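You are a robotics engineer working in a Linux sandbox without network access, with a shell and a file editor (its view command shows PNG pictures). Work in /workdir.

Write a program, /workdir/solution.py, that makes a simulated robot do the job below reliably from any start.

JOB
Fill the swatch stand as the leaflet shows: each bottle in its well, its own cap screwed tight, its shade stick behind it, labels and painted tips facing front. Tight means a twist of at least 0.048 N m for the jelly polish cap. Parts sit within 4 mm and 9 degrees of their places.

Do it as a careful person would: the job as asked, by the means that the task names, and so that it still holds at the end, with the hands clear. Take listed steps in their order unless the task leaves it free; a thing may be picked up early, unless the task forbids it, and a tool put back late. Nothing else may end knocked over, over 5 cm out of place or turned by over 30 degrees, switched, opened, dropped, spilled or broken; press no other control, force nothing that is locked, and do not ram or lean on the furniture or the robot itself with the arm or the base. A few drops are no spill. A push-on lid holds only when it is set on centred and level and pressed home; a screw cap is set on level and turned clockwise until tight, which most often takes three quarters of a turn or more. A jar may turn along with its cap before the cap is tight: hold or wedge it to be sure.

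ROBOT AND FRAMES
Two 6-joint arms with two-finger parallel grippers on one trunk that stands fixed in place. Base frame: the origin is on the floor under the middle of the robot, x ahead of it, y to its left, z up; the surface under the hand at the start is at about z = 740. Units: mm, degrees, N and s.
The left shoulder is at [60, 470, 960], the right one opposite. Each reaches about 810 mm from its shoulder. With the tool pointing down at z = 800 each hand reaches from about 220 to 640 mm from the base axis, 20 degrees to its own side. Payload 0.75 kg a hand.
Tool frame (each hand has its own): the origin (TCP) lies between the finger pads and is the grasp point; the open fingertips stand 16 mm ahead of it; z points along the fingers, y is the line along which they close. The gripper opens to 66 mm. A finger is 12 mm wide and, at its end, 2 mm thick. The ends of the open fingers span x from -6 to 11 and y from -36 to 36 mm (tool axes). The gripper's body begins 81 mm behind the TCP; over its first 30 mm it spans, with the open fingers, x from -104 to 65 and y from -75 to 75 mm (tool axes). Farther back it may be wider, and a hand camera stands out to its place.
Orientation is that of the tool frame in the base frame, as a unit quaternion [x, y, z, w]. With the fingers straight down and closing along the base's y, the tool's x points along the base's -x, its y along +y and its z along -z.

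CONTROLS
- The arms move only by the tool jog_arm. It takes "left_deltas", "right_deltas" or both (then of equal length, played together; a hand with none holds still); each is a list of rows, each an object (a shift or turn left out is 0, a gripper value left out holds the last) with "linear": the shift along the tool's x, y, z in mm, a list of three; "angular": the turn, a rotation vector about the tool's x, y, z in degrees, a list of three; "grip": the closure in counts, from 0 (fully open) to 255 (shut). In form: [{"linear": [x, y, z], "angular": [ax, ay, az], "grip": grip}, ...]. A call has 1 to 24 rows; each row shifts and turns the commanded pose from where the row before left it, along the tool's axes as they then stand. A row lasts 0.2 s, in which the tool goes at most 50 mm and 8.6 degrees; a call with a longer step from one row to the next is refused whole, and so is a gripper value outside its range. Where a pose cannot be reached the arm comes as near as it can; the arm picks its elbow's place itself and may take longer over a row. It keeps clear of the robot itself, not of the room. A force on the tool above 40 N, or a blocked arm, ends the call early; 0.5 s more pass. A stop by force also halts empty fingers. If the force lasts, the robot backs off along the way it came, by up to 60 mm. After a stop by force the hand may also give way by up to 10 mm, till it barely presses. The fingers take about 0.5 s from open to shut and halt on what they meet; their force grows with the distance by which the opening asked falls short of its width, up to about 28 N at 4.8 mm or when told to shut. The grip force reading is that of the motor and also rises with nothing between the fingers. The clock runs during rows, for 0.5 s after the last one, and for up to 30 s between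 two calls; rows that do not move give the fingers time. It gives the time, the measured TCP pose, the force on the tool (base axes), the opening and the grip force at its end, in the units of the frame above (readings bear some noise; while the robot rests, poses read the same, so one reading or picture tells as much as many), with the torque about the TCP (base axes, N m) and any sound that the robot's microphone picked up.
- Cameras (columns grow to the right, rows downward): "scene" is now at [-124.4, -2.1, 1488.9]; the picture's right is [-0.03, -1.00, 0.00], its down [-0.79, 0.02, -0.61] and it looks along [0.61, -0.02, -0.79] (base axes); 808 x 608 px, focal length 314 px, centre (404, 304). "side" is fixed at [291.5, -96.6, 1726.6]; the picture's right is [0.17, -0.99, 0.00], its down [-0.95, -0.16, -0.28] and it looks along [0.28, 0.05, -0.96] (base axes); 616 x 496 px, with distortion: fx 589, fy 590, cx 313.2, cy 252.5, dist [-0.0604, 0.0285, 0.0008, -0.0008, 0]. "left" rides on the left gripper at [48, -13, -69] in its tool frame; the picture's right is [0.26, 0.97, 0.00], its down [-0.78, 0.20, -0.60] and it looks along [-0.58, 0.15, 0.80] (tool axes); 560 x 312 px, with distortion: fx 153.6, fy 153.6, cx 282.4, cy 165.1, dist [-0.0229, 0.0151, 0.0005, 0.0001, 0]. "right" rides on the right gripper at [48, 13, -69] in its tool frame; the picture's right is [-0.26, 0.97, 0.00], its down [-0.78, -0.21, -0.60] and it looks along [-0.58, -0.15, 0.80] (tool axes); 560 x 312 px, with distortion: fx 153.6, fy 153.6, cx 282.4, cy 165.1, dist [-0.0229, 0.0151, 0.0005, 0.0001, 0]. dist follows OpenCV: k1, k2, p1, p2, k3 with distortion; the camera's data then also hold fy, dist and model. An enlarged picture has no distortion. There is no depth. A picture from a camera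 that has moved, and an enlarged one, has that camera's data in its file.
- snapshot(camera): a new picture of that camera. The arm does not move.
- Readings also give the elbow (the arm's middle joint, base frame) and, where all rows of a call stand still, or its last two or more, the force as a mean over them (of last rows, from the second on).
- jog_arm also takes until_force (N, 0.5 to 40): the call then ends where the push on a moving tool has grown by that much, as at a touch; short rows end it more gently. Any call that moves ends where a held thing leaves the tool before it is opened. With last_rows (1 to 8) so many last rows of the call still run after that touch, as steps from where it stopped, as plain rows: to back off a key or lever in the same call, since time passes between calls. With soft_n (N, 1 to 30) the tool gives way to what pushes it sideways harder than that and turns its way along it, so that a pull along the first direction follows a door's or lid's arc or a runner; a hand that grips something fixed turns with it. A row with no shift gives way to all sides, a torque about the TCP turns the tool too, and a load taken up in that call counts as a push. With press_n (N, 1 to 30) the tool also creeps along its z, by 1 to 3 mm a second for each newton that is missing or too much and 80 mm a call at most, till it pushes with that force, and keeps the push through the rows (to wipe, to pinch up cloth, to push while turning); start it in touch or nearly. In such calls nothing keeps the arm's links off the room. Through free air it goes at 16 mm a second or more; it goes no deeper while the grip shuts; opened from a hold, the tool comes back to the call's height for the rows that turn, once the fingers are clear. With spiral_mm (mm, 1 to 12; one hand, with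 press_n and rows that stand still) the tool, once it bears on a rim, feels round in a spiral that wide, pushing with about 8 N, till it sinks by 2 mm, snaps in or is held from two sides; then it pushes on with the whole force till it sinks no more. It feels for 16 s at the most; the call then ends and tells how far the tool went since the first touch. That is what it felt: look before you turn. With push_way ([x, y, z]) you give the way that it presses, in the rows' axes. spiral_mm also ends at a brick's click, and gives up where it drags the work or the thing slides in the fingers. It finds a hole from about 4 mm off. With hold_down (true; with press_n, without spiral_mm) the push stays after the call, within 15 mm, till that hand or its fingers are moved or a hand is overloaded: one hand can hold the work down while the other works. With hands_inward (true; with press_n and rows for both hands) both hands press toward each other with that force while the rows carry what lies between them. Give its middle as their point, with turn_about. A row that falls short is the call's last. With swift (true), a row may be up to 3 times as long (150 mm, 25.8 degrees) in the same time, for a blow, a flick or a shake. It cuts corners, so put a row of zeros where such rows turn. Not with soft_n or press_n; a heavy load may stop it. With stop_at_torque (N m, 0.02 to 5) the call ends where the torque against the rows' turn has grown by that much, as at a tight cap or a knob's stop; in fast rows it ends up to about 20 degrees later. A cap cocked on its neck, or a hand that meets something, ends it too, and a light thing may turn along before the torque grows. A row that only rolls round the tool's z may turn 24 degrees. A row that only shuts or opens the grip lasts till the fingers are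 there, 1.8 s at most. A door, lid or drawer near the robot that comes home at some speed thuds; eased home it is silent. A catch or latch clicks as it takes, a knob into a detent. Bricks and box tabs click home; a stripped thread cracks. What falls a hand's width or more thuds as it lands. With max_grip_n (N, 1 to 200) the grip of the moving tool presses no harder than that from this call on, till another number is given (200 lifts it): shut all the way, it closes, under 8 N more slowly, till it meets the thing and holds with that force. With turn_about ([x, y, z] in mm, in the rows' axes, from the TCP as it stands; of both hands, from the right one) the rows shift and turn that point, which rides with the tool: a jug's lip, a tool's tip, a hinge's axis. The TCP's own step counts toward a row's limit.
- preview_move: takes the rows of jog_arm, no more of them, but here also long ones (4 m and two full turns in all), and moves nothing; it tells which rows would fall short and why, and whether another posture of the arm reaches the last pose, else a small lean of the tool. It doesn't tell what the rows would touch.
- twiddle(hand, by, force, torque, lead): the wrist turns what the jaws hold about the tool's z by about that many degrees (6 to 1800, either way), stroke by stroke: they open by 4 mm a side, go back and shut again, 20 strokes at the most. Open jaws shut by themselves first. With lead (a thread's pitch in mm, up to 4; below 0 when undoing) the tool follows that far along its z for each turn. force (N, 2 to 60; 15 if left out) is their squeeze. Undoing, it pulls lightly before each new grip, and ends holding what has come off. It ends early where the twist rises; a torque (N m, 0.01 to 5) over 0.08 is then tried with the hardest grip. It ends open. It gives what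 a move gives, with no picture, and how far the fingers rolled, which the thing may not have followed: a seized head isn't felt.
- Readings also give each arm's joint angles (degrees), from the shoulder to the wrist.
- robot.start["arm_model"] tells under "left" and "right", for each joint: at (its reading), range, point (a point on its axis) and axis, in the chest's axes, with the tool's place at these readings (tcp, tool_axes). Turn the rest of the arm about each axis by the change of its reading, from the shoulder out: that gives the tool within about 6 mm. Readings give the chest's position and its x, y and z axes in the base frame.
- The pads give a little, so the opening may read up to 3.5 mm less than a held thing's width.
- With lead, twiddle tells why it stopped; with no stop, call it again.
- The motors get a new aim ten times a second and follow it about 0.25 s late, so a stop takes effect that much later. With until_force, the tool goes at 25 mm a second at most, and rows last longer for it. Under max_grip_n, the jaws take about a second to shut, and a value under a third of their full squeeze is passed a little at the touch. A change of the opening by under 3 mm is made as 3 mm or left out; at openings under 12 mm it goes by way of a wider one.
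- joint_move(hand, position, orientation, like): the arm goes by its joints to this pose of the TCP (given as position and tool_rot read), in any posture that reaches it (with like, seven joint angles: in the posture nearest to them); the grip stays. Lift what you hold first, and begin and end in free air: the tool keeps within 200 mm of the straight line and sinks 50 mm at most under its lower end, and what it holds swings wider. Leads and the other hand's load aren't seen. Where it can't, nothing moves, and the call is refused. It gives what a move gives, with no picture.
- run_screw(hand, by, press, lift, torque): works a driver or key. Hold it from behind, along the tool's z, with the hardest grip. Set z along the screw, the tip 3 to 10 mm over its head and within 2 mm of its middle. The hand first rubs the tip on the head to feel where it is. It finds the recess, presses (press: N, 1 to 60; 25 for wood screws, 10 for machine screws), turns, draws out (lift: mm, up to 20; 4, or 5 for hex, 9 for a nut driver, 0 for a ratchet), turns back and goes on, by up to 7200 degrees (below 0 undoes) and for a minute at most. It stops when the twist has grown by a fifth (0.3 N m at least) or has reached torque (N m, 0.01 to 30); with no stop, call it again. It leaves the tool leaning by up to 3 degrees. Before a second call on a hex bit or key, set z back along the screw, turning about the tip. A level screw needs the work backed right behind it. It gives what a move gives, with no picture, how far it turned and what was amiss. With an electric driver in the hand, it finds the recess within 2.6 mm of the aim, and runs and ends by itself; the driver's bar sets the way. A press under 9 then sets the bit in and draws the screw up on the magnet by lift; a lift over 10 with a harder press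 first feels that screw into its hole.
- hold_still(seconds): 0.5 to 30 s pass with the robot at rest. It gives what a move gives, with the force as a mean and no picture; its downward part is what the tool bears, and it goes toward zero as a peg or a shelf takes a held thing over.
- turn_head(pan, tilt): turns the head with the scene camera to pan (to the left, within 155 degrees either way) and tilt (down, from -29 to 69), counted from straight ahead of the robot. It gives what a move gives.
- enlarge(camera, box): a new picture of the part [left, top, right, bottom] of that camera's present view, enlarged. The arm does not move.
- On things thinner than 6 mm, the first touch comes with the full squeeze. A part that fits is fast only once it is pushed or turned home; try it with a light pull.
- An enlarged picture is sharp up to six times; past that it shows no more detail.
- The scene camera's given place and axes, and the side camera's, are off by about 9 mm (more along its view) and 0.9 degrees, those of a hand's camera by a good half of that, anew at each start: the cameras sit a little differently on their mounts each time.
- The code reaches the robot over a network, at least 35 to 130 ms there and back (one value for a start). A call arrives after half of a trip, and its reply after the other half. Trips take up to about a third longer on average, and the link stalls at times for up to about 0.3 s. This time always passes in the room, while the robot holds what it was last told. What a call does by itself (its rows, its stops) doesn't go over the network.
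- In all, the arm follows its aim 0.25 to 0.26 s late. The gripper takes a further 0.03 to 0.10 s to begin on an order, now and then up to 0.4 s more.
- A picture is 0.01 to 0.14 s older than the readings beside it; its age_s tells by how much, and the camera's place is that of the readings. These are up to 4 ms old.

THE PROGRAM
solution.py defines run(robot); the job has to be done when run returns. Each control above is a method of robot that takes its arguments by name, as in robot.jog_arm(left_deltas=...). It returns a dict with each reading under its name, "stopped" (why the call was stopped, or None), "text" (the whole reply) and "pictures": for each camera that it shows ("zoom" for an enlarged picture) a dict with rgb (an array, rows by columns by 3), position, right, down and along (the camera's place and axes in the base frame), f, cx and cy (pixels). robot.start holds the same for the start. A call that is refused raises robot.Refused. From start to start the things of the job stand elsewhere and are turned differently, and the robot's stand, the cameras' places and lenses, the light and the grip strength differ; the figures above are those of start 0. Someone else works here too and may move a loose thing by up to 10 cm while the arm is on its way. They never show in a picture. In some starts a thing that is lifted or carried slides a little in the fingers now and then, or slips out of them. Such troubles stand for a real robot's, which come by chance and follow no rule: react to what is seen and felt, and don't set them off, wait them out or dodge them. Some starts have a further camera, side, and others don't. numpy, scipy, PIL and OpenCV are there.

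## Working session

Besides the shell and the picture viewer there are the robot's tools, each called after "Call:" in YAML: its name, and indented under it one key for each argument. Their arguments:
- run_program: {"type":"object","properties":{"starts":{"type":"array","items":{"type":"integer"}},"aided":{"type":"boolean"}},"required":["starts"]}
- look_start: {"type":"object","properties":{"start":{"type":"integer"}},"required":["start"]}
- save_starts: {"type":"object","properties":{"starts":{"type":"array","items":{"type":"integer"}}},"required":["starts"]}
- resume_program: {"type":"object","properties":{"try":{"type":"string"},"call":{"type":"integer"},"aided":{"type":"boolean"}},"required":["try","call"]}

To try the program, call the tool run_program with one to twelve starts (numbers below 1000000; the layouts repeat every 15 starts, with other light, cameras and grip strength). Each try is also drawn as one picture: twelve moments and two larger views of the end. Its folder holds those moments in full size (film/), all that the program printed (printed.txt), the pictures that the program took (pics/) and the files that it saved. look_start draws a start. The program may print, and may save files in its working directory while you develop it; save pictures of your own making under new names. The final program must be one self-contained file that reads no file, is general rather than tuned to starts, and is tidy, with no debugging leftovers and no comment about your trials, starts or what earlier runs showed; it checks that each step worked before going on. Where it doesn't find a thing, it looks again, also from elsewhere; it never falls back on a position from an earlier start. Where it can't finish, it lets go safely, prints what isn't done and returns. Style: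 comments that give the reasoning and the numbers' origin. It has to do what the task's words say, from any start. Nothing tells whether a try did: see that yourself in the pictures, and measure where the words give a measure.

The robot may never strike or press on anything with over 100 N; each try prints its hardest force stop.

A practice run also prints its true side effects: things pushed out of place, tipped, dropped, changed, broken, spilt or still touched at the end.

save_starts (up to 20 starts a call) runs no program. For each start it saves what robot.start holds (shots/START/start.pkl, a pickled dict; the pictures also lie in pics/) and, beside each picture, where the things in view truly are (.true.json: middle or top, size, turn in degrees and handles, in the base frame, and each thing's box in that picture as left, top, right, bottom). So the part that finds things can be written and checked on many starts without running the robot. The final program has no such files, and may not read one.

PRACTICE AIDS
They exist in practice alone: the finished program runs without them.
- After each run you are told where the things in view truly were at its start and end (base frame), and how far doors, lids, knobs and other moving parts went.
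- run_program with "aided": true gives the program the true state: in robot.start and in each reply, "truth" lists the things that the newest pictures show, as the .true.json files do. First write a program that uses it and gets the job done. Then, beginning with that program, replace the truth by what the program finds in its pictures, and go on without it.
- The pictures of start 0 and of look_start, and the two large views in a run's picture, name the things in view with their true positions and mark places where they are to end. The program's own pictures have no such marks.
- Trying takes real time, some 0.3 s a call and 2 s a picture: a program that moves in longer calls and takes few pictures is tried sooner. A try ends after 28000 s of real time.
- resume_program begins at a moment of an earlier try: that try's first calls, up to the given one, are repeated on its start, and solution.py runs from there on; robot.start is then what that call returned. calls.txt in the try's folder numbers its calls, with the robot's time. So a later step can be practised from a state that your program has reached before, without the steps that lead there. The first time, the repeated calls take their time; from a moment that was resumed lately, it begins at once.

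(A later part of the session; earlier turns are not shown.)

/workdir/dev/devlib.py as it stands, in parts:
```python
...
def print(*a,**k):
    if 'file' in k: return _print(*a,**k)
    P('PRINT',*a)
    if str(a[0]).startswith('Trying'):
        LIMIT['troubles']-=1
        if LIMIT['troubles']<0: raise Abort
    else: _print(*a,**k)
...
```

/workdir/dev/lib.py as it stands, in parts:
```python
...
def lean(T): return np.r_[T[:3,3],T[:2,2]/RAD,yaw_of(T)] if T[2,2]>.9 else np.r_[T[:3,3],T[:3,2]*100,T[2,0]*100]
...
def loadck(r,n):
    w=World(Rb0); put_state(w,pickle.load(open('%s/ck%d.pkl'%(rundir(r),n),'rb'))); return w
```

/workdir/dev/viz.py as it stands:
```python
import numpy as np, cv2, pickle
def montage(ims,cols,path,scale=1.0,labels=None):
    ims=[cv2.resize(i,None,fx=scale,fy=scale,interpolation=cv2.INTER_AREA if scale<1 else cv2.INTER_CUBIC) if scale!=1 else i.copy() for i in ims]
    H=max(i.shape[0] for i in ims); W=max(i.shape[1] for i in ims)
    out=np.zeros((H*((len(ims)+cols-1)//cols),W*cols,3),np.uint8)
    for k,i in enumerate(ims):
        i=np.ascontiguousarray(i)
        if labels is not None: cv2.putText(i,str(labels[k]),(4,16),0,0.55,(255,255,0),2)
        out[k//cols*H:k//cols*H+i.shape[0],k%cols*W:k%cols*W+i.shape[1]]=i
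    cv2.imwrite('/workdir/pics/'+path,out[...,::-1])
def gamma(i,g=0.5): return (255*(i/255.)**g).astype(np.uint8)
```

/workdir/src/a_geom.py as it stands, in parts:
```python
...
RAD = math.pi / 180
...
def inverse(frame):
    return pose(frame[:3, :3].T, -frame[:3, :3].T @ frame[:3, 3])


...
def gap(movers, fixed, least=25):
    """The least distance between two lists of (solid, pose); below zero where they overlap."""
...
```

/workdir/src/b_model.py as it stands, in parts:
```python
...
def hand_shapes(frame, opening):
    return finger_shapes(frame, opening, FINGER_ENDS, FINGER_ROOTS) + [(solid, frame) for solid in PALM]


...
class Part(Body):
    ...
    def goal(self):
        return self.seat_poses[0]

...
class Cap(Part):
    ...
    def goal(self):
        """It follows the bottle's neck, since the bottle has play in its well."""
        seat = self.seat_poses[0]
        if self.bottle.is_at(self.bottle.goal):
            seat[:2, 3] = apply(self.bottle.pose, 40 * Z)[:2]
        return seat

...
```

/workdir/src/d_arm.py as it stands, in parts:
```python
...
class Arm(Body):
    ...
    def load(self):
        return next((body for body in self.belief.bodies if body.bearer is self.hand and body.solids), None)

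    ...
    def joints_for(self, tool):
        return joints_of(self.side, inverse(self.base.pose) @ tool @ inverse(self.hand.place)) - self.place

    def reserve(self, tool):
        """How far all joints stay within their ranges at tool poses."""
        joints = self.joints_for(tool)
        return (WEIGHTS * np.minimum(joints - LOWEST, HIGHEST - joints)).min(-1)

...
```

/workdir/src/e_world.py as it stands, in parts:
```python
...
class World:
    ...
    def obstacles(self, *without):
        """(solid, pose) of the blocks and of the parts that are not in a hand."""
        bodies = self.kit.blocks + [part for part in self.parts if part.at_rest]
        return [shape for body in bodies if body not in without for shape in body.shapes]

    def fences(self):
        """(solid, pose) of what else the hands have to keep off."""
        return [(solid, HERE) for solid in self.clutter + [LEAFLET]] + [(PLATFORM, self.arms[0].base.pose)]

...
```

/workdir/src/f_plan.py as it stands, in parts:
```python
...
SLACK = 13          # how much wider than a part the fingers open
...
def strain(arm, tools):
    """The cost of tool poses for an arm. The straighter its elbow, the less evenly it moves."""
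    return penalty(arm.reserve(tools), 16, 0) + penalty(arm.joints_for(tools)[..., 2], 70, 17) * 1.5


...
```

```bash
cd /workdir/dev; cat > p6.py <<'E'
from lib import *
def show(run,n,idx):
    w=loadck(run,n); p=w.parts[idx]; others=w.obstacles(p)+w.fences()
    print(run,n,p.name,'base',lean(inverse(w.arms[0].base.pose))[[0,1,2,5]],lean(inverse(w.arms[1].base.pose))[[0,1,2,5]],'bias',w.arms[0].place,w.arms[1].place)
    for arm in w.arms:
        for g in p.grasps[:8]:
            tool=p.goal@g.tool; j=arm.joints_for(tool)
            if j[2]<12: continue
            print('  ',arm.name,'tilt %.0f'%(math.acos(-tool[2,2])/RAD),'res %.0f'%arm.reserve(tool),j.round(),'strain %.1f'%strain(arm,tool),'gap %.1f'%gap(hand_shapes(tool,g.width+SLACK),others))
if __name__=='__main__':
    show('039_start1032',1181,14)
    show('039_start1033',1054,14)
    show('039_start1032',1048,13)
E
python p6.py; grep -A1 -E "^PUT stick" ../runs/039_start103[234]/out.txt | grep final | cut -c1-110 | sed 's/.*start//'
```

```text
039_start1032 1181 stick 03 Ice base [600.04 -34.3  771.87   1.2 ] [594.25 -54.87 760.97  -0.5 ] bias [ 0.32  0.36 -0.35 -4.85 -1.9  -1.88] [ 0.14  1.75 -1.63 -2.01 -1.15 -0.11]
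   left tilt 28 res -12 [ 44.  74.  12. -14.  77.  48.] strain inf gap 22.3
   left tilt 36 res -15 [ 46.  75.  12. -21.  71.  52.] strain inf gap 18.8
   left tilt 44 res -18 [ 47.  76.  12. -29.  65.  57.] strain inf gap 14.3
   left tilt 50 res -22 [ 48.  78.  12. -36.  62.  62.] strain inf gap 10.8
   left tilt 56 res -26 [ 49.  79.  12. -43.  58.  67.] strain inf gap 7.0
   left tilt 62 res -30 [ 50.  81.  12. -51.  56.  73.] strain inf gap 5.1
   left tilt 68 res -34 [ 51.  83.  12. -60.  54.  80.] strain inf gap 4.4
   left tilt 75 res -40 [ 51.  85.  12. -71.  53.  89.] strain inf gap 3.9
   right tilt 28 res -10 [ 42.  73.  14. -18.  76.  47.] strain inf gap 22.3
   right tilt 36 res -13 [ 44.  74.  14. -25.  70.  51.] strain inf gap 18.8
   right tilt 44 res -17 [ 45.  76.  14. -33.  65.  56.] strain inf gap 14.3
   right tilt 50 res -21 [ 46.  77.  14. -39.  61.  60.] strain inf gap 10.8
   right tilt 56 res -18 [ 47.  76.  20. -48.  56.  69.] strain inf gap 7.0
   right tilt 62 res -7 [ 48.  72.  32. -61.  50.  82.] strain inf gap 5.1
   right tilt 68 res -6 [ 49.  71.  37. -73.  49.  93.] strain inf gap 4.4
   right tilt 75 res -9 [ 50.  73.  39. -85.  50. 104.] strain inf gap 3.9
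039_start1033 1054 stick 03 Ice base [582.38 -48.51 769.26  -0.07] [584.74 -45.06 765.23   0.34] bias [-0.01  0.36 -0.49 -0.18  0.46 -1.85] [-0.04  0.96 -1.23  1.41 -0.3   4.35]
   left tilt 28 res -12 [ 46.  74.  12. -20.  75.  50.] strain inf gap 9.5
   left tilt 36 res -15 [ 48.  75.  12. -27.  69.  54.] strain inf gap 9.5
   left tilt 44 res -19 [ 49.  77.  12. -35.  64.  59.] strain inf gap 10.9
   left tilt 50 res -22 [ 50.  78.  12. -41.  61.  63.] strain inf gap 10.5
   left tilt 56 res -26 [ 51.  79.  12. -49.  57.  68.] strain inf gap 6.9
   left tilt 62 res -30 [ 52.  81.  12. -57.  55.  74.] strain inf gap 4.8
   left tilt 68 res -35 [ 53.  83.  12. -65.  53.  81.] strain inf gap 4.1
   left tilt 75 res -41 [ 54.  85.  12. -76.  52.  89.] strain inf gap 3.6
   right tilt 28 res -11 [ 44.  74.  13. -21.  75.  41.] strain inf gap 9.5
   right tilt 36 res -14 [ 45.  75.  13. -28.  69.  45.] strain inf gap 9.5
   right tilt 44 res -18 [ 47.  76.  13. -36.  63.  50.] strain inf gap 10.9
   right tilt 50 res -22 [ 48.  78.  13. -43.  59.  55.] strain inf gap 10.5
   right tilt 56 res -10 [ 49.  73.  27. -54.  52.  67.] strain inf gap 6.9
   right tilt 62 res -4 [ 49.  70.  35. -66.  48.  80.] strain inf gap 4.8
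   right tilt 68 res -3 [ 50.  70.  40. -78.  47.  91.] strain 17.6 gap 4.1
   right tilt 75 res -6 [ 51.  71.  42. -91.  49. 102.] strain inf gap 3.6
039_start1032 1048 stick 02 Coral base [600.45 -34.74 770.2    1.08] [594.12 -54.97 760.3   -0.51] bias [ 0.3   0.66 -0.67 -4.89 -1.9  -2.04] [ 0.14  1.8  -1.62 -2.02 -1.16 -0.1 ]
   left tilt 28 res -11 [ 41.  73.  13. -13.  76.  46.] strain inf gap 9.6
   left tilt 36 res -14 [ 43.  75.  13. -20.  70.  50.] strain inf gap 9.7
   left tilt 44 res -18 [ 44.  76.  13. -28.  64.  55.] strain inf gap 12.2
   left tilt 50 res -21 [ 45.  78.  13. -35.  60.  60.] strain inf gap 11.0
   left tilt 56 res -11 [ 46.  73.  25. -46.  52.  71.] strain inf gap 7.3
   left tilt 62 res -3 [ 47.  70.  34. -58.  48.  84.] strain inf gap 5.2
   left tilt 68 res -2 [ 48.  70.  39. -71.  47.  96.] strain 14.7 gap 4.6
   left tilt 75 res -5 [ 49.  71.  41. -84.  48. 108.] strain inf gap 4.0
   right tilt 28 res -11 [ 45.  73.  14. -18.  77.  49.] strain inf gap 9.6
   right tilt 36 res -14 [ 47.  75.  14. -26.  71.  53.] strain inf gap 9.7
   right tilt 44 res -18 [ 48.  76.  14. -34.  66.  58.] strain inf gap 12.2
   right tilt 50 res -21 [ 49.  77.  14. -40.  63.  62.] strain inf gap 11.0
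   right tilt 56 res -25 [ 50.  79.  14. -47.  60.  67.] strain inf gap 7.3
   right tilt 62 res -30 [ 51.  81.  14. -55.  57.  73.] strain inf gap 5.2
   right tilt 68 res -34 [ 52.  83.  14. -64.  56.  80.] strain inf gap 4.6
   right tilt 75 res -40 [ 52.  85.  14. -74.  55.  88.] strain inf gap 4.0
1032/out.txt- plan left tilt 50 res 20 elbow 47 [ 45. 114. -18.   0.   0.  -1.] final cpu 0.0
1032/out.txt- plan left tilt 70 res -1 elbow 41 [ 43.  67. -18.   0.   0.  -1.] final cpu 0.0
1032/out.txt- plan left tilt 70 res 2 elbow 44 [ 44.  68. -18.   0.   0.  -1.] final cpu 0.0
1032/out.txt- plan left tilt 63 res -0 elbow 38 [ 44.  68. -18.   0.   0.  -1.] final cpu 0.0
1032/out.txt- plan left tilt 64 res 1 elbow 39 [ 43.  68. -18.   0.   0.  -1.] final cpu 0.0
1032/out.txt- plan left tilt 69 res 1 elbow 43 [ 44.  68. -18.   0.   0.  -1.] final cpu 0.0
1032/out.txt- plan right tilt 50 res 19 elbow 46 [ 41. -23. -18.   0.   0.  -1.] final cpu 0.
1032/out.txt- plan right tilt 50 res 28 elbow 62 [ 40. -69. -18.   0.   0.  -1.] final cpu 0.
1032/out.txt- plan right tilt 34 res 29 elbow 60 [  39. -115.  -18.    0.    0.   -1.] final 
1033/out.txt- plan left tilt 50 res 21 elbow 49 [ 45. 114. -18.   0.   0.  -0.] final cpu 0.0
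1033/out.txt- plan left tilt 64 res -2 elbow 37 [ 45.  68. -18.   0.   0.  -0.] final cpu 0.0
1033/out.txt- plan right tilt 49 res 21 elbow 48 [ 44. -23. -18.   0.   0.  -0.] final cpu 0.
1033/out.txt- plan right tilt 50 res 25 elbow 65 [ 44. -68. -18.   0.   0.  -0.] final cpu 0.
1033/out.txt- plan right tilt 53 res 23 elbow 68 [ 44. -69. -18.   0.   0.  -0.] final cpu 0.
1033/out.txt- plan right tilt 56 res 24 elbow 68 [ 44. -69. -18.   0.   0.  -0.] final cpu 0.
1033/out.txt- plan right tilt 57 res 24 elbow 69 [ 44. -69. -18.   0.   0.  -0.] final cpu 0.
1034/out.txt- plan left tilt 49 res 20 elbow 47 [ 43. 116. -18.   0.   0.  -0.] final cpu 0.0
1034/out.txt- plan left tilt 67 res -0 elbow 40 [ 43.  69. -18.   0.   0.  -0.] final cpu 0.0
1034/out.txt- plan right tilt 61 res -2 elbow 35 [ 42.  23. -18.   0.   0.  -0.] final cpu 0.
1034/out.txt- plan right tilt 50 res 18 elbow 45 [ 45. -20. -18.   0.   0.  -0.] final cpu 0.
1034/out.txt- plan right tilt 51 res 23 elbow 51 [ 43. -23. -18.   0.   0.  -0.] final cpu 0.
1034/out.txt- plan right tilt 50 res 24 elbow 64 [ 42. -68. -18.   0.   0.  -0.] final cpu 0.
1034/out.txt- plan right tilt 34 res 29 elbow 62 [  42. -114.  -18.    0.    0.   -0.] final 
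```

```bash
cd /workdir; python - <<'E'
import pickle
s=pickle.load(open('shots/0/start.pkl','rb'))
print([j['range'] for j in s['arm_model']['right']['joints']] if 'joints' in s['arm_model']['right'] else s['arm_model']['right'])
E
awk '/^PUT stick 05/{n++} n==2' runs/039_start1033/out.txt | grep -v -E "^(FIND|LOOK|RECOVER)" | cut -c1-150 | head -24
```

```text
{'at': [50.69, 10.14, 0.0, 82.52, -0.03, 87.96, 50.57], 'range': [[-175.0, 175.0], [-104.0, 70.0], [0.0, 0.0], [2.0, 178.0], [-175.0, 175.0], [-105.0, 126.0], [-175.0, 175.0]], 'point': [[60.0, -470.0, -48.0], [60.0, -470.0, 0.0], [60.0, -470.0, 0.0], [130.6, -383.8, 284.8], [257.2, -229.2, 275.6], [320.4, -151.9, 270.9], [319.8, -152.8, 166.2]], 'axis': [[0.0, 0.0, 1.0], [-0.7737, 0.6335, 0.0], [0.0, 0.0, 0.0], [-0.7737, 0.6335, 0.0], [0.6329, 0.7729, -0.0464], [-0.7737, 0.6335, -0.0005], [-0.0065, -0.0086, -0.9999]], 'slides': [False, False, False, False, False, False, False], 'tcp': [319.2, -153.7, 71.2], 'tool_axes': [[-1.0, -0.0013, 0.0057], [-0.0014, 1.0, -0.0086], [-0.0057, -0.0086, -0.9999]]}
PUT stick 05 Dusk  #1364 clock 2658 real 4282 cpu 211 stand [-0.6  0.8 -0.1]
 plan right tilt 50 res 25 elbow 65 [ 44. -68. -18.   0.   0.  -0.] final cpu 0.0
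  held 441 442 #1369 99..8 8.0 909.5 2.3 0.90 d [-0.8  0.1  0.1 -3.4  3.8  5.3] at [ 42.  -63.1  38.7  -0.3  -0.6  -0.7] 
   nudge (3.4 3.7 15)
  held 443 444 #1372 99..7 0.5 979.6 6.0 0.49/0.95/0.92/0.91 d [-0.4  1.8 -0.7  2.  -1.  -2. ] at [ 50.4 -64.5  17.8   0.6  -0.9  -1. ] 
   nudge (2.0 1.2 8) (1.1 0.4 4) (0.7 0.2 3) (0.9 0.6 3) v(0.6 1.4 1.5)
  held 445 446 #1379 98..6 0.5 979.0 2.2 0.90/0.75 d [-0.1  0.1 -0.1  0.4 -0.7 -0.3] at [ 45.1 -67.2   1.2   0.1  -0.2  -0.3] 
   nudge ^(2.7 3.1 11.5) (0.3 0.6 3) (-0.4 1.6 3) (0.2 -0.2 4) (0.6 0.4 4) v(0.5 0.2 3.0)
  held 447 448 #1387 97..6 0.2 779.0 0.3 0.86/0.77 d [-0.2 -0.  -0.  -0.4 -0.  -0.1] at [ 44.5 -67.3   2.9   0.1   0.5   0. ] 
   nudge ^(4.2 2.9 18.0) (1.5 1.2 4) (0.5 0.4 4) (1.0 1.2 3) (0.9 0.2 3) v(-0.7 0.2 0.2)
  held 449 450 #1395 98..7 0.3 979.0 1.7 0.86/0.84 d [-0.3 -0.1  0.2  0.7 -0.5  0.1] at [ 43.8 -67.5   0.3   0.    0.5   0.2] 
   nudge ^(0.6 1.7 11.0) (0.2 0.4 3) v(0.4 -0.9 0.3)
  held 451 452 #1400 97..6 0.2 979.4 0.1 0.86/0.82 d [-0.  -0.4  0.1  0.7  0.1 -0.1] at [ 45.5 -68.3   0.2   0.    0.2  -0.1] 
   nudge ^(2.7 2.3 12.8) (0.4 1.3 4) (0.3 0.2 3) (1.2 0.6 4) (1.8 0.3 5) v(1.3 0.7 3.3)
  held 453 454 #1408 98..7 0.4 979.0 0.1 0.88/0.86 d [-0.2 -0.2  0.1  0.1  0.2  0. ] at [ 45.7 -66.7   3.3  -0.1   0.1  -0.5] 
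   nudge ^(3.5 3.5 15.8) (0.4 1.5 3) (0.1 0.0 3) v(-0.8 1.6 1.4)
  held 455 456 #1414 97..6 0.3 979.4 0.1 0.88/0.86 d [-0.2 -0.2  0.   0.3 -0.1  0.1] at [ 43.6 -66.2   1.6   0.1  -0.1  -0.3] 
   nudge ^(0.7 4.6 13.6) (1.0 0.3 4) (1.1 0.4 3) (-0.6 0.9 3) (0.2 1.0 4) v(-0.4 -0.3 0.5)
  held 457 458 #1422 98..6 0.1 879.0 0.1 0.88/0.82 d [-0.3 -0.2 -0.   0.3 -0.  -0.2] at [ 43.9 -67.7   0.3   0.1   0.2  -0.5] 
   nudge ^(1.8 2.3 11.6) (1.1 1.4 4) (0.9 -0.6 2) (-0.2 1.3 3) (0.5 0.9 3) v(-1.4 0.7 0.5)
  held 459 460 #1430 97..6 0.1 879.0 0.1 0.83/0.84 d [-0.3 -0.1  0.  -0.1  0.  -0.1] at [ 42.5 -66.5   0.3   0.1   0.1  -0.4] 
   nudge ^(1.2 3.2 13.5) (1.7 -0.0 5) (1.1 0.5 4) (1.2 0.3 4) (1.4 1.3 5) v(2.9 1.2 1.8)
  held 461 462 #1438 97..7 0.4 679.0 0.1 0.89/0.84 d [-0.3 -0.1 -0.  -0.2  0.2  0.1] at [ 46.5 -65.7   1.9  -0.1  -0.   -0.4] 
   nudge ^(5.1 4.2 15.0)
```

```bash
cd /workdir; awk '/^PUT stick 02/,/^TAKE stick 03/' runs/039_start1033/out.txt | grep nudge | cut -c1-150 | head -3;  awk '/^TAKE stick 04/,/^PUT stick 04/' runs/039_start1033/out.txt | grep nudge | cut -c1-150 | head -3; echo; awk '/^PUT stick 04/{n++} n==2' runs/039_start1034/out.txt | grep -v -E "^(FIND|LOOK|RECOVER)" | cut -c1-140 | head -36
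```

```text
   nudge (-0.5 -0.0 0)
   nudge (-1.1 -0.4 0) (0.6 -1.5 1) (0.2 0.5 0) v(-0.3 0.8 -2.9) v(-0.4 0.9 -5.8)
   nudge (-1.1 0.2 -0)
   nudge (-0.6 -0.5 -0)
   nudge (-0.4 -0.4 1)

PUT stick 04 Blush  #1172 clock 2204 real 3640 cpu 179 stand [ 0.7  2.8 -0. ]
 plan right tilt 50 res 18 elbow 45 [ 45. -20. -18.   0.   0.  -0.] final cpu 0.0
  held 355 356 #1177 97..6 2.5 979.6 4.2 0.89/0.80 d [-0.7 -0.3 -0.   2.5  0.1  1. ] at [ 45.6 -21.1  17.6   0.2   0.   -1.3] 
   nudge (0.2 0.9 3)
  held 357 358 #1180 98..7 0.3 979.0 0.5 0.94/0.81 d [-0.1 -0.1 -0.3 -0.3  0.1 -0.2] at [ 44.1 -20.    8.2  -0.   -0.2  -0.9] 
   nudge (-0.8 -1.6 -3) (-1.6 -0.7 -2) (-0.5 0.1 -0) (0.0 -0.1 -1) v(0.9 0.5 0.1)
  held 359 360 #1187 99..8 0.6 978.5 3.2 0.96/0.77 d [-0.3 -0.1 -0.1  0.2 -0.3  0.4] at [ 43.9 -21.6   0.5  -0.1   0.1  -0.9] 
   nudge ^(2.6 2.1 9.3) (-0.2 -0.3 -0) v(1.4 0.6 1.4)
  held 361 362 #1192 99..7 0.5 979.4 0.3 0.96/0.76 d [-0.1 -0.1 -0.1  0.2  0.3  0.3] at [ 44.3 -20.8   1.6  -0.3  -0.1  -0.6] 
   nudge ^(3.2 2.3 10.8) (-0.3 0.5 -0) v(-0.1 1.0 -0.9)
  held 363 364 #1197 99..8 0.2 979.0 0.1 0.94/0.75 d [-0.2 -0.1 -0.2 -0.  -0.  -0. ] at [ 42.3 -20.7  -1.    0.    0.2  -0.3] 
   nudge ^(1.5 3.0 9.9) (-0.6 0.2 -0) (0.5 -0.5 -1) (-1.1 -0.8 -1) (-0.3 1.3 -0) v(1.9 2.0 0.7)
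  held 365 366 #1205 99..8 0.6 979.0 1.8 0.96/0.77 d [-0.2 -0.1  0.1  0.7 -0.   0.2] at [ 44.9 -19.3   0.9  -0.1   0.   -0.1] 
   nudge ^(4.5 5.1 11.7) (0.6 -0.3 -0) (0.2 0.5 0) v(1.0 0.5 -0.4)
  held 367 368 #1211 99..8 0.4 979.0 0.3 0.93/0.75 d [-0.2 -0.1 -0.1  0.2 -0.2  0.1] at [ 43.7 -21.5  -0.3  -0.4   0.4  -0.6] 
   nudge ^(3.3 1.7 11.7) (0.5 -1.1 0) (-0.2 -0.4 0) v(0.2 1.3 -1.4) v(0.8 1.3 -1.5) v(1.0 1.5 -1.3)
  held 369 370 #1219 99..8 0.5 979.4 0.2 0.86/0.77 d [-0.2 -0.1 -0.   0.2  0.2  0.2] at [ 43.5 -19.7  -1.1  -0.4   0.4  -1. ] 
   nudge ^(2.8 2.9 8.7) (0.0 -0.1 -1) v(0.7 -1.3 -0.7)
  held 371 372 #1224 99..8 0.3 879.0 0.1 0.91/0.76 d [-0.2  0.1 -0.1 -0.5  0.1 -0. ] at [ 42.3 -22.3  -0.7   0.2   0.4  -0.4] 
   nudge ^(2.2 1.0 11.8) (-0.5 -0.3 1) (-0.4 0.1 -1) v(-0.5 0.5 -0.1)
  held 373 374 #1230 99..9 0.4 679.0 0.0 0.93/0.78 d [-0.  -0.1 -0.1  0.1  0.4  0. ] at [ 41.6 -20.2  -0.   -0.2   0.   -0.3] 
   nudge ^(2.0 3.2 9.7) (0.6 0.8 0) (0.4 -0.2 1) (-0.3 0.4 -1) v(0.6 0.1 -2.3) v(0.6 -0.1 -2.8) v(0.9 0.2 -2.7)
  held 375 376 #1239 99..8 0.7 978.5 0.7 0.88/0.75 d [-0.2  0.2  0.1  0.4 -0.1  0.4] at [ 43.2 -20.8  -2.3   0.3   0.1  -0.8] 
   nudge ^(2.1 2.4 7.5)
  ENTERED 63
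PRINT Trying again, since stick 04 Blush does not go in.
```

```bash
cd /workdir; wc -l src/*.py; cat src/a_geom.py src/b_model.py
```

```text
  260 src/a_geom.py
  287 src/b_model.py
  241 src/c_vision.py
  243 src/d_arm.py
  388 src/e_world.py
   82 src/f_plan.py
  393 src/g_work.py
 1894 total
import math
from collections import namedtuple
from functools import cached_property
from itertools import product

import cv2
import numpy as np
from scipy.ndimage import gaussian_filter1d
from scipy.spatial import ConvexHull
from scipy.spatial.distance import cdist
from scipy.spatial.transform import Rotation

# --------------------------------------------------------------------------------------
# Poses: 4 x 4 matrices, in mm and degrees
# --------------------------------------------------------------------------------------
X, Y, Z = np.eye(3)
HERE = np.eye(4)
RAD = math.pi / 180


def turn(vector):
    """The rotation matrix of a rotation vector."""
    return cv2.Rodrigues(np.asarray(vector, float) * RAD)[0]


def turn_of(matrix):
    """The rotation vector of a rotation matrix (or of a pose)."""
    return Rotation.from_matrix(matrix[:3, :3]).as_rotvec() / RAD


def pose(rotation=np.eye(3), position=(0, 0, 0)):
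    result = np.eye(4)
    result[:3, :3], result[:3, 3] = rotation, position
    return result


def shift(vector):
    return pose(position=vector)


def above(frame, height):
    return shift(height * Z) @ frame


def inverse(frame):
    return pose(frame[:3, :3].T, -frame[:3, :3].T @ frame[:3, 3])


def apply(frame, points):
    return np.asarray(points) @ frame[:3, :3].T + frame[:3, 3]


def unit(vectors):
    return vectors / (np.linalg.norm(vectors, axis=-1, keepdims=True) + 1e-12)


def motion(twist, pivot):
    """The motion that turns about pivot by twist[:3] and then shifts by twist[3:]."""
    rotation = turn(twist[:3])
    return pose(rotation, pivot + twist[3:] - rotation @ pivot)


def twist_between(start, end, point=(0, 0, 0)):
    """Turn from one pose to another, and the shift of a point that rides with them."""
    return np.r_[turn_of(end @ inverse(start)), apply(end, point) - apply(start, point)]


def between(start, end, share):
    return motion(share * twist_between(start, end), start[:3, 3]) @ start


def repivot(old, new):
    """The matrix that turns a small twist about one pivot into the same twist about another."""
    result = np.eye(6)
    result[3:, :3] = np.cross(np.eye(3), new - old).T * RAD
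    return result


def spread(turns, shifts, axes=np.eye(3)):
    """The covariance of a twist, from standard deviations about and along the given axes."""
    both = np.kron(np.eye(2), axes)
    return both @ np.diag(np.r_[turns * np.ones(3), shifts * np.ones(3)] ** 2) @ both.T


def yaw_of(frame):
    return math.atan2(frame[1, 0], frame[0, 0]) / RAD


def hand_pose(position, yaw=0, tilt=0):
    """Fingers down, swung forward by tilt, then turned about the vertical by yaw."""
    return pose(turn(yaw * Z) @ turn((180 - tilt) * Y), position)


# --------------------------------------------------------------------------------------
# Shapes: everything is made of convex solids
# --------------------------------------------------------------------------------------
class Solid:
    """A convex solid, with its planes and with marks along its edges.

    step is the way in which the colour changes from the solid to what lies beside it in a
    picture (zero where that isn't known).
    """

    def __init__(self, corners, step=(0, 0, 0), spacing=1.5):
        self.corners = np.array(corners, float)
        self.step = unit(np.array(step, float))
        hull = ConvexHull(self.corners)
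        self.planes = np.unique(hull.equations.round(4), axis=0)
        self.middle = (self.corners.min(0) + self.corners.max(0)) / 2
        self.radius = np.linalg.norm(self.corners - self.middle, axis=1).max()
        marks, left_over = [], spacing / 2
        for face, others in enumerate(hull.neighbors):
            for k, other in enumerate(others):
                normals = hull.equations[[face, other], :3]
                if other > face and normals[0] @ normals[1] < 0.9999:
                    a, b = self.corners[np.delete(hull.simplices[face], k)]
                    length = np.linalg.norm(b - a)
                    marks += [[a + (b - a) * s / length, (b - a) / length, *normals]
                              for s in np.arange(left_over, length, spacing)]
                    left_over = (left_over - length) % spacing
        self.marks = np.array(marks)    # point, direction and the two faces' normals
        self.points = np.vstack([self.corners, self.marks[::math.ceil(4 / spacing), 0]])

    def outline(self, eye):
        """The marks that lie on the outline as seen from eye: point, direction, outward."""
        facing = ((self.marks[:, :1] - eye) * self.marks[:, 2:]).sum(2)
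        marks = self.marks[facing[:, 0] * facing[:, 1] < 0]
        return np.stack([marks[:, 0], marks[:, 1], unit(marks[:, 2] + marks[:, 3]),
                         np.tile(self.step, (len(marks), 1))], 1)

    def distance(self, points):
        """How far the points lie outside (never more than the true distance)."""
        return (points @ self.planes[:, :3].T + self.planes[:, 3]).max(-1)

    def hides(self, eye, points, reach=1.0):
        """Whether the sight lines to the points, lengthened by reach, cut the solid."""
        near = self.planes[:, :3] @ eye + self.planes[:, 3] + 0.1
        rate = (points - eye) @ self.planes[:, :3].T
        rate[abs(rate) < 1e-9] = 1e-9
        crossing = -near / rate
        return (np.where(rate < 0, crossing, 0).max(1).clip(0)
                < np.where(rate > 0, crossing, reach).min(1).clip(None, reach))


def box(xs, ys, zs, **more):
    return Solid([(x, y, z) for x in xs for y in ys for z in zs], **more)


def ring(radius, z, sides=24):
    angles = np.arange(sides) * 2 * math.pi / sides
    return np.c_[radius * np.cos(angles), radius * np.sin(angles), np.full(sides, z)]


def rounded(half_x, half_y, radius, z):
    """The corners of a level rectangle with rounded corners."""
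    angles = np.linspace(0, math.pi / 2, 4)
    return np.array([(sx * (half_x - radius + radius * math.cos(a)),
                      sy * (half_y - radius + radius * math.sin(a)), z)
                     for sx in (1, -1) for sy in (1, -1) for a in angles])


def grid(xs, ys, zs):
    return np.array(list(product(xs, ys, zs)), float)


def gap(movers, fixed, least=25):
    """The least distance between two lists of (solid, pose); below zero where they overlap."""
    middles = np.array([apply(frame, solid.middle) for solid, frame in fixed])
    radii = np.array([solid.radius for solid, _ in fixed])
    for solid, frame in movers:
        apart = np.linalg.norm(middles - apply(frame, solid.middle), axis=1) - radii - solid.radius
        for k in np.flatnonzero(apart < least):
            other, relative = fixed[k][0], inverse(fixed[k][1]) @ frame
            distance = other.distance(apply(relative, solid.points)).min()
            if distance < least + 20:       # else no edge of the other can come nearer
                least = min(least, distance, solid.distance(apply(inverse(relative), other.points)).min())
    return least


# --------------------------------------------------------------------------------------
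# Bodies: everything whose pose is learnt from pictures
# --------------------------------------------------------------------------------------
class Belief:
    """The poses of all bodies and the covariance of all their errors, as one Kalman filter.

    A picture only shows how a body lies to a camera. Whether it was the body, the hand or the
    arm's joints that were off is decided by how sure each of them was.
    """
    pose = HERE     # it bears the bodies that stand on their own

    def __init__(self):
        self.belief, self.bodies, self.doubt = self, [], np.zeros((0, 0))

    def rates(self, pivot):
        return np.zeros((6, len(self.doubt)))

    def refresh(self):
        for body in self.bodies:
            body.refresh()

    def correct(self, change):
        for body in self.bodies:
            body.correct(change[body.span])
        self.refresh()

    def save(self):
        return self.doubt.copy(), [(body.bearer, body.place) for body in self.bodies]

    def restore(self, saved):
        self.doubt = saved[0].copy()
        for body, state in zip(self.bodies, saved[1]):
            body.bearer, body.place = state
        self.refresh()


class Body:
    """It rides at a place on its bearer, and has six of the belief's unknowns: a twist in its own
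    frame. Without a bearer its pose is not known."""
    solids, middle = [], np.zeros(3)

    def __init__(self, bearer, place=HERE):
        self.belief, self.bearer, self.place = bearer.belief, bearer, place
        self.span = slice(len(self.belief.doubt), len(self.belief.doubt) + 6)
        self.belief.doubt = np.pad(self.belief.doubt, (0, 6))
        self.belief.bodies.append(self)
        self.refresh()

    @property
    def shapes(self):
        return [(solid, self.pose) for solid in self.solids] if self.bearer else []

    def refresh(self):
        self.pose = self.bearer.pose @ self.place if self.bearer else None

    def correct(self, change):
        self.place = self.place @ pose(turn(change[:3]), change[3:])

    def own_rates(self, pivot):
        return repivot(self.pose[:3, 3], pivot) @ np.kron(np.eye(2), self.pose[:3, :3])

    def rates(self, pivot):
        """Its twist about pivot for a unit change of each of the belief's unknowns."""
        rates = self.bearer.rates(pivot)
        rates[:, self.span] = self.own_rates(pivot)
        return rates

    def loosen(self, doubt, pivot=None):
        """Add to the doubt of its place the covariance of a twist about pivot, or about its middle."""
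        back = np.linalg.inv(self.own_rates(apply(self.pose, self.middle) if pivot is None else pivot))
        self.belief.doubt[self.span, self.span] += back @ doubt @ back.T

    def scale_doubt(self, factor):
        self.belief.doubt[self.span] *= factor
        self.belief.doubt[:, self.span] *= factor

    def move_to(self, bearer, frame=HERE):
        """Give it a new bearer and pose, as yet without doubt."""
        self.bearer, self.place = bearer, inverse(bearer.pose) @ frame if bearer else HERE
        self.scale_doubt(0)
        self.belief.refresh()


# --------------------------------------------------------------------------------------
# The kit, measured in enlarged pictures. All work is done in the frame in which the kit is
# first seen: its origin is the middle of the row of wells on the stand's top, x points to the
# back, y to the left.
# --------------------------------------------------------------------------------------
NAMES = ('01 Snow', '02 Coral', '03 Ice', '04 Blush', '05 Dusk', '06 Reef')
COLOURS = np.array([(235, 232, 228), (225, 100, 45), (115, 170, 220),
                    (220, 115, 160), (115, 60, 175), (25, 140, 120)], float)
# The colours less their grey. Beside a coloured part its hue fades; beside a white one any
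# edge counts.
HUES = unit(COLOURS - COLOURS.mean(1, keepdims=True)) * (np.arange(6) > 0)[:, None]
LIGHTER, DARKER = np.ones(3), -np.ones(3)
TABLE_Z, MAT_Z, MAT_FRONT = -32.0, -24.0, -95.0
WELLS = [np.array([0, 46 * (2.5 - i), 0]) for i in range(6)]
SLOTS = [well + 44.7 * X for well in WELLS]
BAR = -26.2 * X     # before each well is a bar of its shade, with its name in white behind it
LEAFLET = box((145, 3000), (-2000, 2000), (TABLE_Z, 330), spacing=2000)     # it stands somewhere in here
PLATFORM = box((-300, 230), (-700, 700), (600, 850), spacing=500)       # the robot's, in the base frame


def patch(middle, half_x, half_y, step=(0, 0, 0), spacing=9):
    """A flat rectangle on the stand's top."""
    return box(middle[0] + np.array([-half_x, half_x]), middle[1] + np.array([-half_y, half_y]),
               (0, 0.02), step=step, spacing=spacing)


def sliding(angle, distance):
    """The doubt of a thing that may have slid on a level top."""
    return spread((0, 0, angle), (distance, distance, 0))


class Block(Body):
    """A box that bears things, with patches on its top. All but the table lie loose."""

    def __init__(self, bearer, solid, patches=()):
        super().__init__(bearer)
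        self.solids, self.patches = [solid], list(patches)
        self.middle, self.top = solid.middle, solid.corners[:, 2].max()

    def marks(self, view, screens):
        return visible_marks(view, self.solids + self.patches, self.pose, screens)

    def is_under(self, point):
        return self.solids[0].distance(np.r_[apply(inverse(self.pose), point)[:2], self.middle[2]]) < 0


class Kit:
    def __init__(self, belief):
        self.table = Block(belief, box((-400, 400), (-900, 900), (TABLE_Z - 50, TABLE_Z), spacing=500))
        self.mat = Block(belief, box((MAT_FRONT, 124.7), (-309.7, 309.7), (TABLE_Z, MAT_Z), step=LIGHTER, spacing=6))
        bars = [patch(well + BAR, 1.75, 18.95, (50, 60, 80) - colour, 3) for well, colour in zip(WELLS, COLOURS)]
        holes = ([patch(well, 8.7, 11.75, LIGHTER, 3) for well in WELLS]
                 + [patch(slot, 1.65, 5.75, LIGHTER, 2) for slot in SLOTS])
        self.stand = Block(self.mat, box((-30.4, 60.85), (-141.8, 141.8), (MAT_Z, 0), spacing=4), bars + holes)
        self.rack = Block(self.mat, box((-78, 7.9), (-298.2, -172.4), (MAT_Z, 5.7), step=DARKER, spacing=3))
        self.holders = [Block(self.mat, box((74.8, 96.6), (side * 178.4, side * 298), (MAT_Z, -5.2),
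                                            step=DARKER, spacing=3)) for side in (1, -1)]
        self.loose = [self.mat, self.stand, self.rack] + self.holders
        self.blocks = [self.table] + self.loose

    def block_under(self, point):
        return max((block for block in self.blocks if block.is_under(point)),
                   key=lambda block: block.top, default=self.table)


# --------------------------------------------------------------------------------------
# The hand, in the tool's frame
# --------------------------------------------------------------------------------------
def finger(side, sections, **more):
    """A finger of the shut hand, from cross-sections (z, x from, x to, y from, y to)."""
    return Solid([(x, side * y, z) for z, x0, x1, y0, y1 in sections
                  for x in (x0, x1) for y in (y0, y1)], **more)


# The fingers are wedges that lean inward, so they pinch with their ends.
WEDGE = ((16, -0.3, 9.7, -0.1, 1.55), (-20, -14.1, 15.9, 3.5, 17.6))
PINCH = np.array([4.7, 0, 16])      # the middle between their ends
FINGER_ENDS = {side: finger(side, WEDGE, step=LIGHTER, spacing=1) for side in (1, -1)}
FINGER_ROOTS = {side: finger(side, (WEDGE[1], (-45, -25, 30, 6.5, 26), (-81, -30, 32, 10, 26)), spacing=6)
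                for side in (1, -1)}
PALM = [box((-30, 30), (-75, 75), (-160, -81), spacing=12),      # rail and motor
        box((34, 65), (-27, 27), (-100, -62), spacing=6),        # camera
        box((-104, -30), (-30, 30), (-150, -81), spacing=12)]    # bracket


def finger_shapes(frame, opening, *sets):
    return [(fingers[side], frame @ shift(side * opening / 2 * Y)) for fingers in sets for side in (1, -1)]


def hand_shapes(frame, opening):
    return finger_shapes(frame, opening, FINGER_ENDS, FINGER_ROOTS) + [(solid, frame) for solid in PALM]


def grasp_of(height, yaw, tilt, depth=2):
    """The tool's pose in a part's frame with the fingers' ends depth mm past the part's axis."""
    return hand_pose(height * Z, yaw, tilt) @ shift(depth * Z - PINCH)


# --------------------------------------------------------------------------------------
# The parts. A part's z runs up its axis and its front faces -x.
# --------------------------------------------------------------------------------------
Grasp = namedtuple('Grasp', 'tool width cost final')    # final: the part can be set into its goal so


class Part(Body):
    """What each kind of part tells of itself:

    solids    its shape; the last two have its colour
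    middle    its centre of mass; painted is the middle of its colour
    printed   points on its number, and the way in which that faces
    stickers  where it may be white, whichever way it is turned
    rests     the turns in which it can lie or stand on a level top, the usual one first
    seats     (block, place) of the holes in which it may stand, its goal first; play is the
              doubt of its pose in one
    grasps    with a positive tilt the camera is on the side of its foot
    entries   (a point of it, the height of the mouth that this has to enter at its goal, how
              widely it may be rocked there without swinging in the fingers)
    tolerance how well it is lined up over such a mouth in x and y: half of what the mouth allows
    stages    (place on the mat, cost) where it can be put down for a new grip
    topples   places on the mat from which, let go, it falls onto its better side
    lift      how far it has to rise to be well clear of a seat
    """
    spins = [HERE]      # turns that leave it as it is
    stickers = []

    def __init__(self, kit, shade):
        super().__init__(kit.table)
        self.move_to(None)
        self.kit, self.shade, self.name = kit, shade, f'{type(self).__name__.lower()} {NAMES[shade]}'
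        self.last_grasp, self.failed_grasps, self.final_grip = None, [], False
        self.turned = 0     # how far it has been screwed since it was last taken

    @property
    def seat_poses(self):
        return [block.pose @ place for block, place in self.seats]

    @property
    def goal(self):
        return self.seat_poses[0]

    @property
    def at_rest(self):
        return isinstance(self.bearer, Block)

    def marks(self, view, screens):
        return visible_marks(view, self.solids, self.pose, screens, True)

    def topples(self, middle):
        return []

    def lying_stages(self, middle, rests):
        """On its side on the bare table, where it may roll or is hard to take again; so these are dear."""
        return [(self.resting(turn(yaw * Z) @ rest, self.middle, np.array([-170, middle + y]), TABLE_Z), 4)
                for rest in rests for y in (-150, 0, 150) for yaw in range(0, 360, 30)]

    def resting(self, rotation, point, over, level):
        """Its pose when it rests on a level top with a point of it over a place."""
        lowest = min((solid.corners @ rotation[2]).min() for solid in self.solids)
        return pose(rotation, np.r_[over[:2] - (rotation @ point)[:2], level - lowest])

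    def fits_seat(self, frame, seat):
        """Whether a pose is one in a seat. There it can't be more than a little out of true."""
        miss = inverse(seat) @ frame
        askew = min(np.linalg.norm(turn_of(miss @ spin)) for spin in self.spins)
        return askew < 15 and np.linalg.norm(miss[:3, 3] * (1, 1, 0.6)) < 4

    def is_at(self, seat):
        return self.at_rest and self.fits_seat(self.pose, seat)

    def lay(self, frame, slack=1.0):
        """Take it to be at rest at about this pose: in a seat, or else on whatever is under it."""
        for (block, _), seat in zip(self.seats, self.seat_poses):
            if self.fits_seat(frame, seat):
                self.move_to(block, seat)
                return self.loosen(self.play, seat[:3, 3])
        over, rotation = apply(frame, self.middle), frame[:3, :3]
        up = max(((rest @ spin[:3, :3])[2] for rest in self.rests for spin in self.spins), key=rotation[2].dot)
        level = Rotation.align_vectors([Z], [rotation @ up])[0].as_matrix() @ rotation
        block = self.kit.block_under(over)
        self.move_to(block, self.resting(level, self.middle, over, block.top))
        self.loosen(spread((0.5, 0.5, 7), (3, 3, 0.4)) * slack ** 2)


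class Bottle(Part):
    """Body and neck; the origin is under its foot."""
    middle, painted, lift = 16 * Z, 18 * Z, 28
    printed = grid([-8], np.arange(-5, 5.1, 0.5), np.arange(16, 26.1, 0.5)), -X
    stickers = [box((side * 7.8, side * 8), (-7.5, 7.5), (9, 26), spacing=9) for side in (1, -1)]
    rests = [np.eye(3), turn(90 * Y), turn(-90 * Y), turn(90 * X), turn(-90 * X)]
    play = spread((1, 1, 4), (0.7, 0.7, 0.3))
    grasps = [Grasp(grasp_of(21, yaw, tilt), 16 if yaw % 180 else 22, yaw % 180 / 60 + abs(tilt - 36) / 60,
                    yaw == 0 and 20 <= tilt <= 60)
              for yaw in (0, 90, 180, 270)
              for tilt in (-90, -70, -55, -25, 0, 12, 20, 28, 36, 44, 52, 60, 75, 90, 110)]
    entries, tolerance = [(0 * Z, 0, 1.5)], np.array([0.9, 0.9])

    def __init__(self, kit, shade):
        super().__init__(kit, shade)
        levels = ((2.2, 0), (0.7, 0.9), (0, 2.6), (0, 28.3), (0.8, 30.1), (2.6, 30.9))
        body = [rounded(8 - inset, 11.1 - inset, 3.9 - 0.7 * inset, z) for inset, z in levels]
        self.solids = [Solid(np.vstack(corners), -HUES[shade])
                       for corners in (body, [ring(5.15, 30.5), ring(5.15, 39.8)])]
        self.seats = [(kit.stand, shift(WELLS[shade] - 13 * Z))]

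    def stages(self, middle):
        upright = [(pose(turn(yaw * Z), (x, middle + y, z)), cost)
                   for x, z, cost in ((-66, MAT_Z, 0), (-130, TABLE_Z, 0.6), (-180, TABLE_Z, 1))
                   for y in (-120, -60, -30, 0, 30, 60, 120) for yaw in range(0, 360, 15)]
        return upright + self.lying_stages(middle, self.rests[1:])


class Cap(Part):
    """Body and brush; the origin is the middle of its rim."""
    middle, painted, lift = 15 * Z, 15 * Z, 36
    printed = grid(np.arange(-4, 4.1, 0.5), np.arange(-4, 4.1, 0.5), [34.3]), Z
    stickers = [Solid(np.vstack([ring(6.6, 34.2), ring(6.6, 34.3)]), spacing=9)]
    rests = [turn(90 * Y), turn(180 * Y)]
    spins = [pose(turn(angle * Z)) for angle in range(0, 360, 15)]
    play = spread((1.5, 1.5, 0.1), (1.2, 1.2, 1.5))
    grasps = [Grasp(grasp_of(21, 0, tilt), 16.4, abs(tilt - 32) / 60, 12 <= tilt <= 65)
              for tilt in (-90, -70, -55, 0, 12, 20, 28, 36, 44, 52, 58, 65, 75, 90, 110, 130)]
    entries, tolerance = [(-24 * Z, 27, 0), (0 * Z, 27, 1.3)], np.array([0.7, 0.7])

    def __init__(self, kit, shade, bottle):
        super().__init__(kit, shade)
        self.solids = [Solid(np.vstack(corners), -HUES[shade]) for corners in (
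            [ring(8.2, 0), ring(8.2, 33.7), ring(7.6, 34.3)], [ring(1.5, 0.4, 8), ring(1.5, -24, 8)])]
        # Set on, its rim is at 22; tight, at 18.
        self.seats = [(kit.stand, shift(WELLS[shade] + 20 * Z))] + [
            (kit.rack, shift(hole)) for hole in grid((-60.5, -10.5), (-190, -235, -280), [kit.rack.top])]
        self.bottle = bottle

    @property
    def goal(self):
        """It follows the bottle's neck, since the bottle has play in its well."""
        seat = self.seat_poses[0]
        if self.bottle.is_at(self.bottle.goal):
            seat[:2, 3] = apply(self.bottle.pose, 40 * Z)[:2]
        return seat

    def stages(self, middle):
        return self.lying_stages(middle, self.rests[:1])


class Stick(Part):
    """A clear blade and the two halves of an arched, painted tip; the origin is under its foot."""
    middle, painted, lift = 47 * Z, 88 * Z, 28
    printed = grid([-0.7], np.arange(-4, 4.1, 0.4), np.arange(51, 63.1, 0.4)), -X
    rests = [turn(90 * Y), turn(-90 * Y)]
    play = spread((1.2, 1.5, 3), (0.6, 0.5, 0.4))
    # Held any higher, its foot is out of the camera's view.
    grasps = [Grasp(grasp_of(69, 0, tilt, 5), 10.3, abs(tilt - 40) / 40, tilt <= 68)
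              for tilt in (28, 36, 44, 50, 56, 62, 68, 75)]
    # Lying flat, it is pinched with the fingers on the ground, 1.4 mm under its axis. Upright
    # fingers get more of it than those that touch with a corner.
    grasps += [Grasp(grasp_of(69, yaw, tilt, (1.4 - 5 * math.cos(tilt * RAD)) / math.sin(tilt * RAD)),
                     10.3, 8 + (90 - tilt) / 4, False) for yaw in (0, 180) for tilt in (60, 75, 90)]
    entries, tolerance = [(0 * Z, 0, 0)], np.array([0.45, 0.9])

    def __init__(self, kit, shade):
        super().__init__(kit, shade)
        # Only the foot and the tip show where it is lengthwise, so they get the most marks.
        blade = [Solid([(x, side * y, z) for x in (-0.7, 0.7) for side in (1, -1) for y, z in edge], spacing=spacing)
                 for edge, spacing in ((((3.7, 0), (5.15, 1.6), (5.15, 5)), 0.6),
                                       (((5.15, 2), (5.15, 73.5), (2.5, 78)), 2))]
        arch = ((-1.5, -0.3, 75.9), (-1.2, 2, 76.2), (-0.1, 4.2, 77.4), (0.9, 5.45, 79.3))
        halves = [[(x + d, side * y, z) for x, y, low in arch for d in (0, 0.5) for z in (low, 100)]
                  for side in (1, -1)]
        self.solids = blade + [Solid(half, -HUES[shade], 0.8) for half in halves]
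        # In the holders the sticks lean forward by their play.
        self.seats = [(kit.stand, shift(SLOTS[shade] - 18 * Z))] + [
            (holder, pose(turn(-2.3 * Y), (84.3, side * y, -21.6)))
            for holder, side in zip(kit.holders, (1, -1)) for y in (195, 238, 281)]

    def stages(self, middle):
        """It is laid face up on the mat with its upper part over the front edge, where the
        fingers can reach round it. Its centre of mass stays 11 mm inside of that edge."""
        jutting = [(pose(turn(yaw * Z) @ self.rests[0], (MAT_FRONT, middle + y, MAT_Z + 0.7)) @ shift(-58 * Z), 0)
                   for y in range(-60, 61, 15) for yaw in (145, 155, 165, 195, 205, 215)]
        return jutting + self.lying_stages(middle, self.rests[1:])

    def topples(self, middle):
        """Face down, it can't be taken so as to go in. It is then stood on the table, leaning back."""
        return [pose(turn(yaw * Z) @ turn(20 * Y), (x, middle + y, TABLE_Z + 0.5))
                for x in (-120, -170) for y in (-150, -50, 50, 150) for yaw in range(90, 271, 30)]
```

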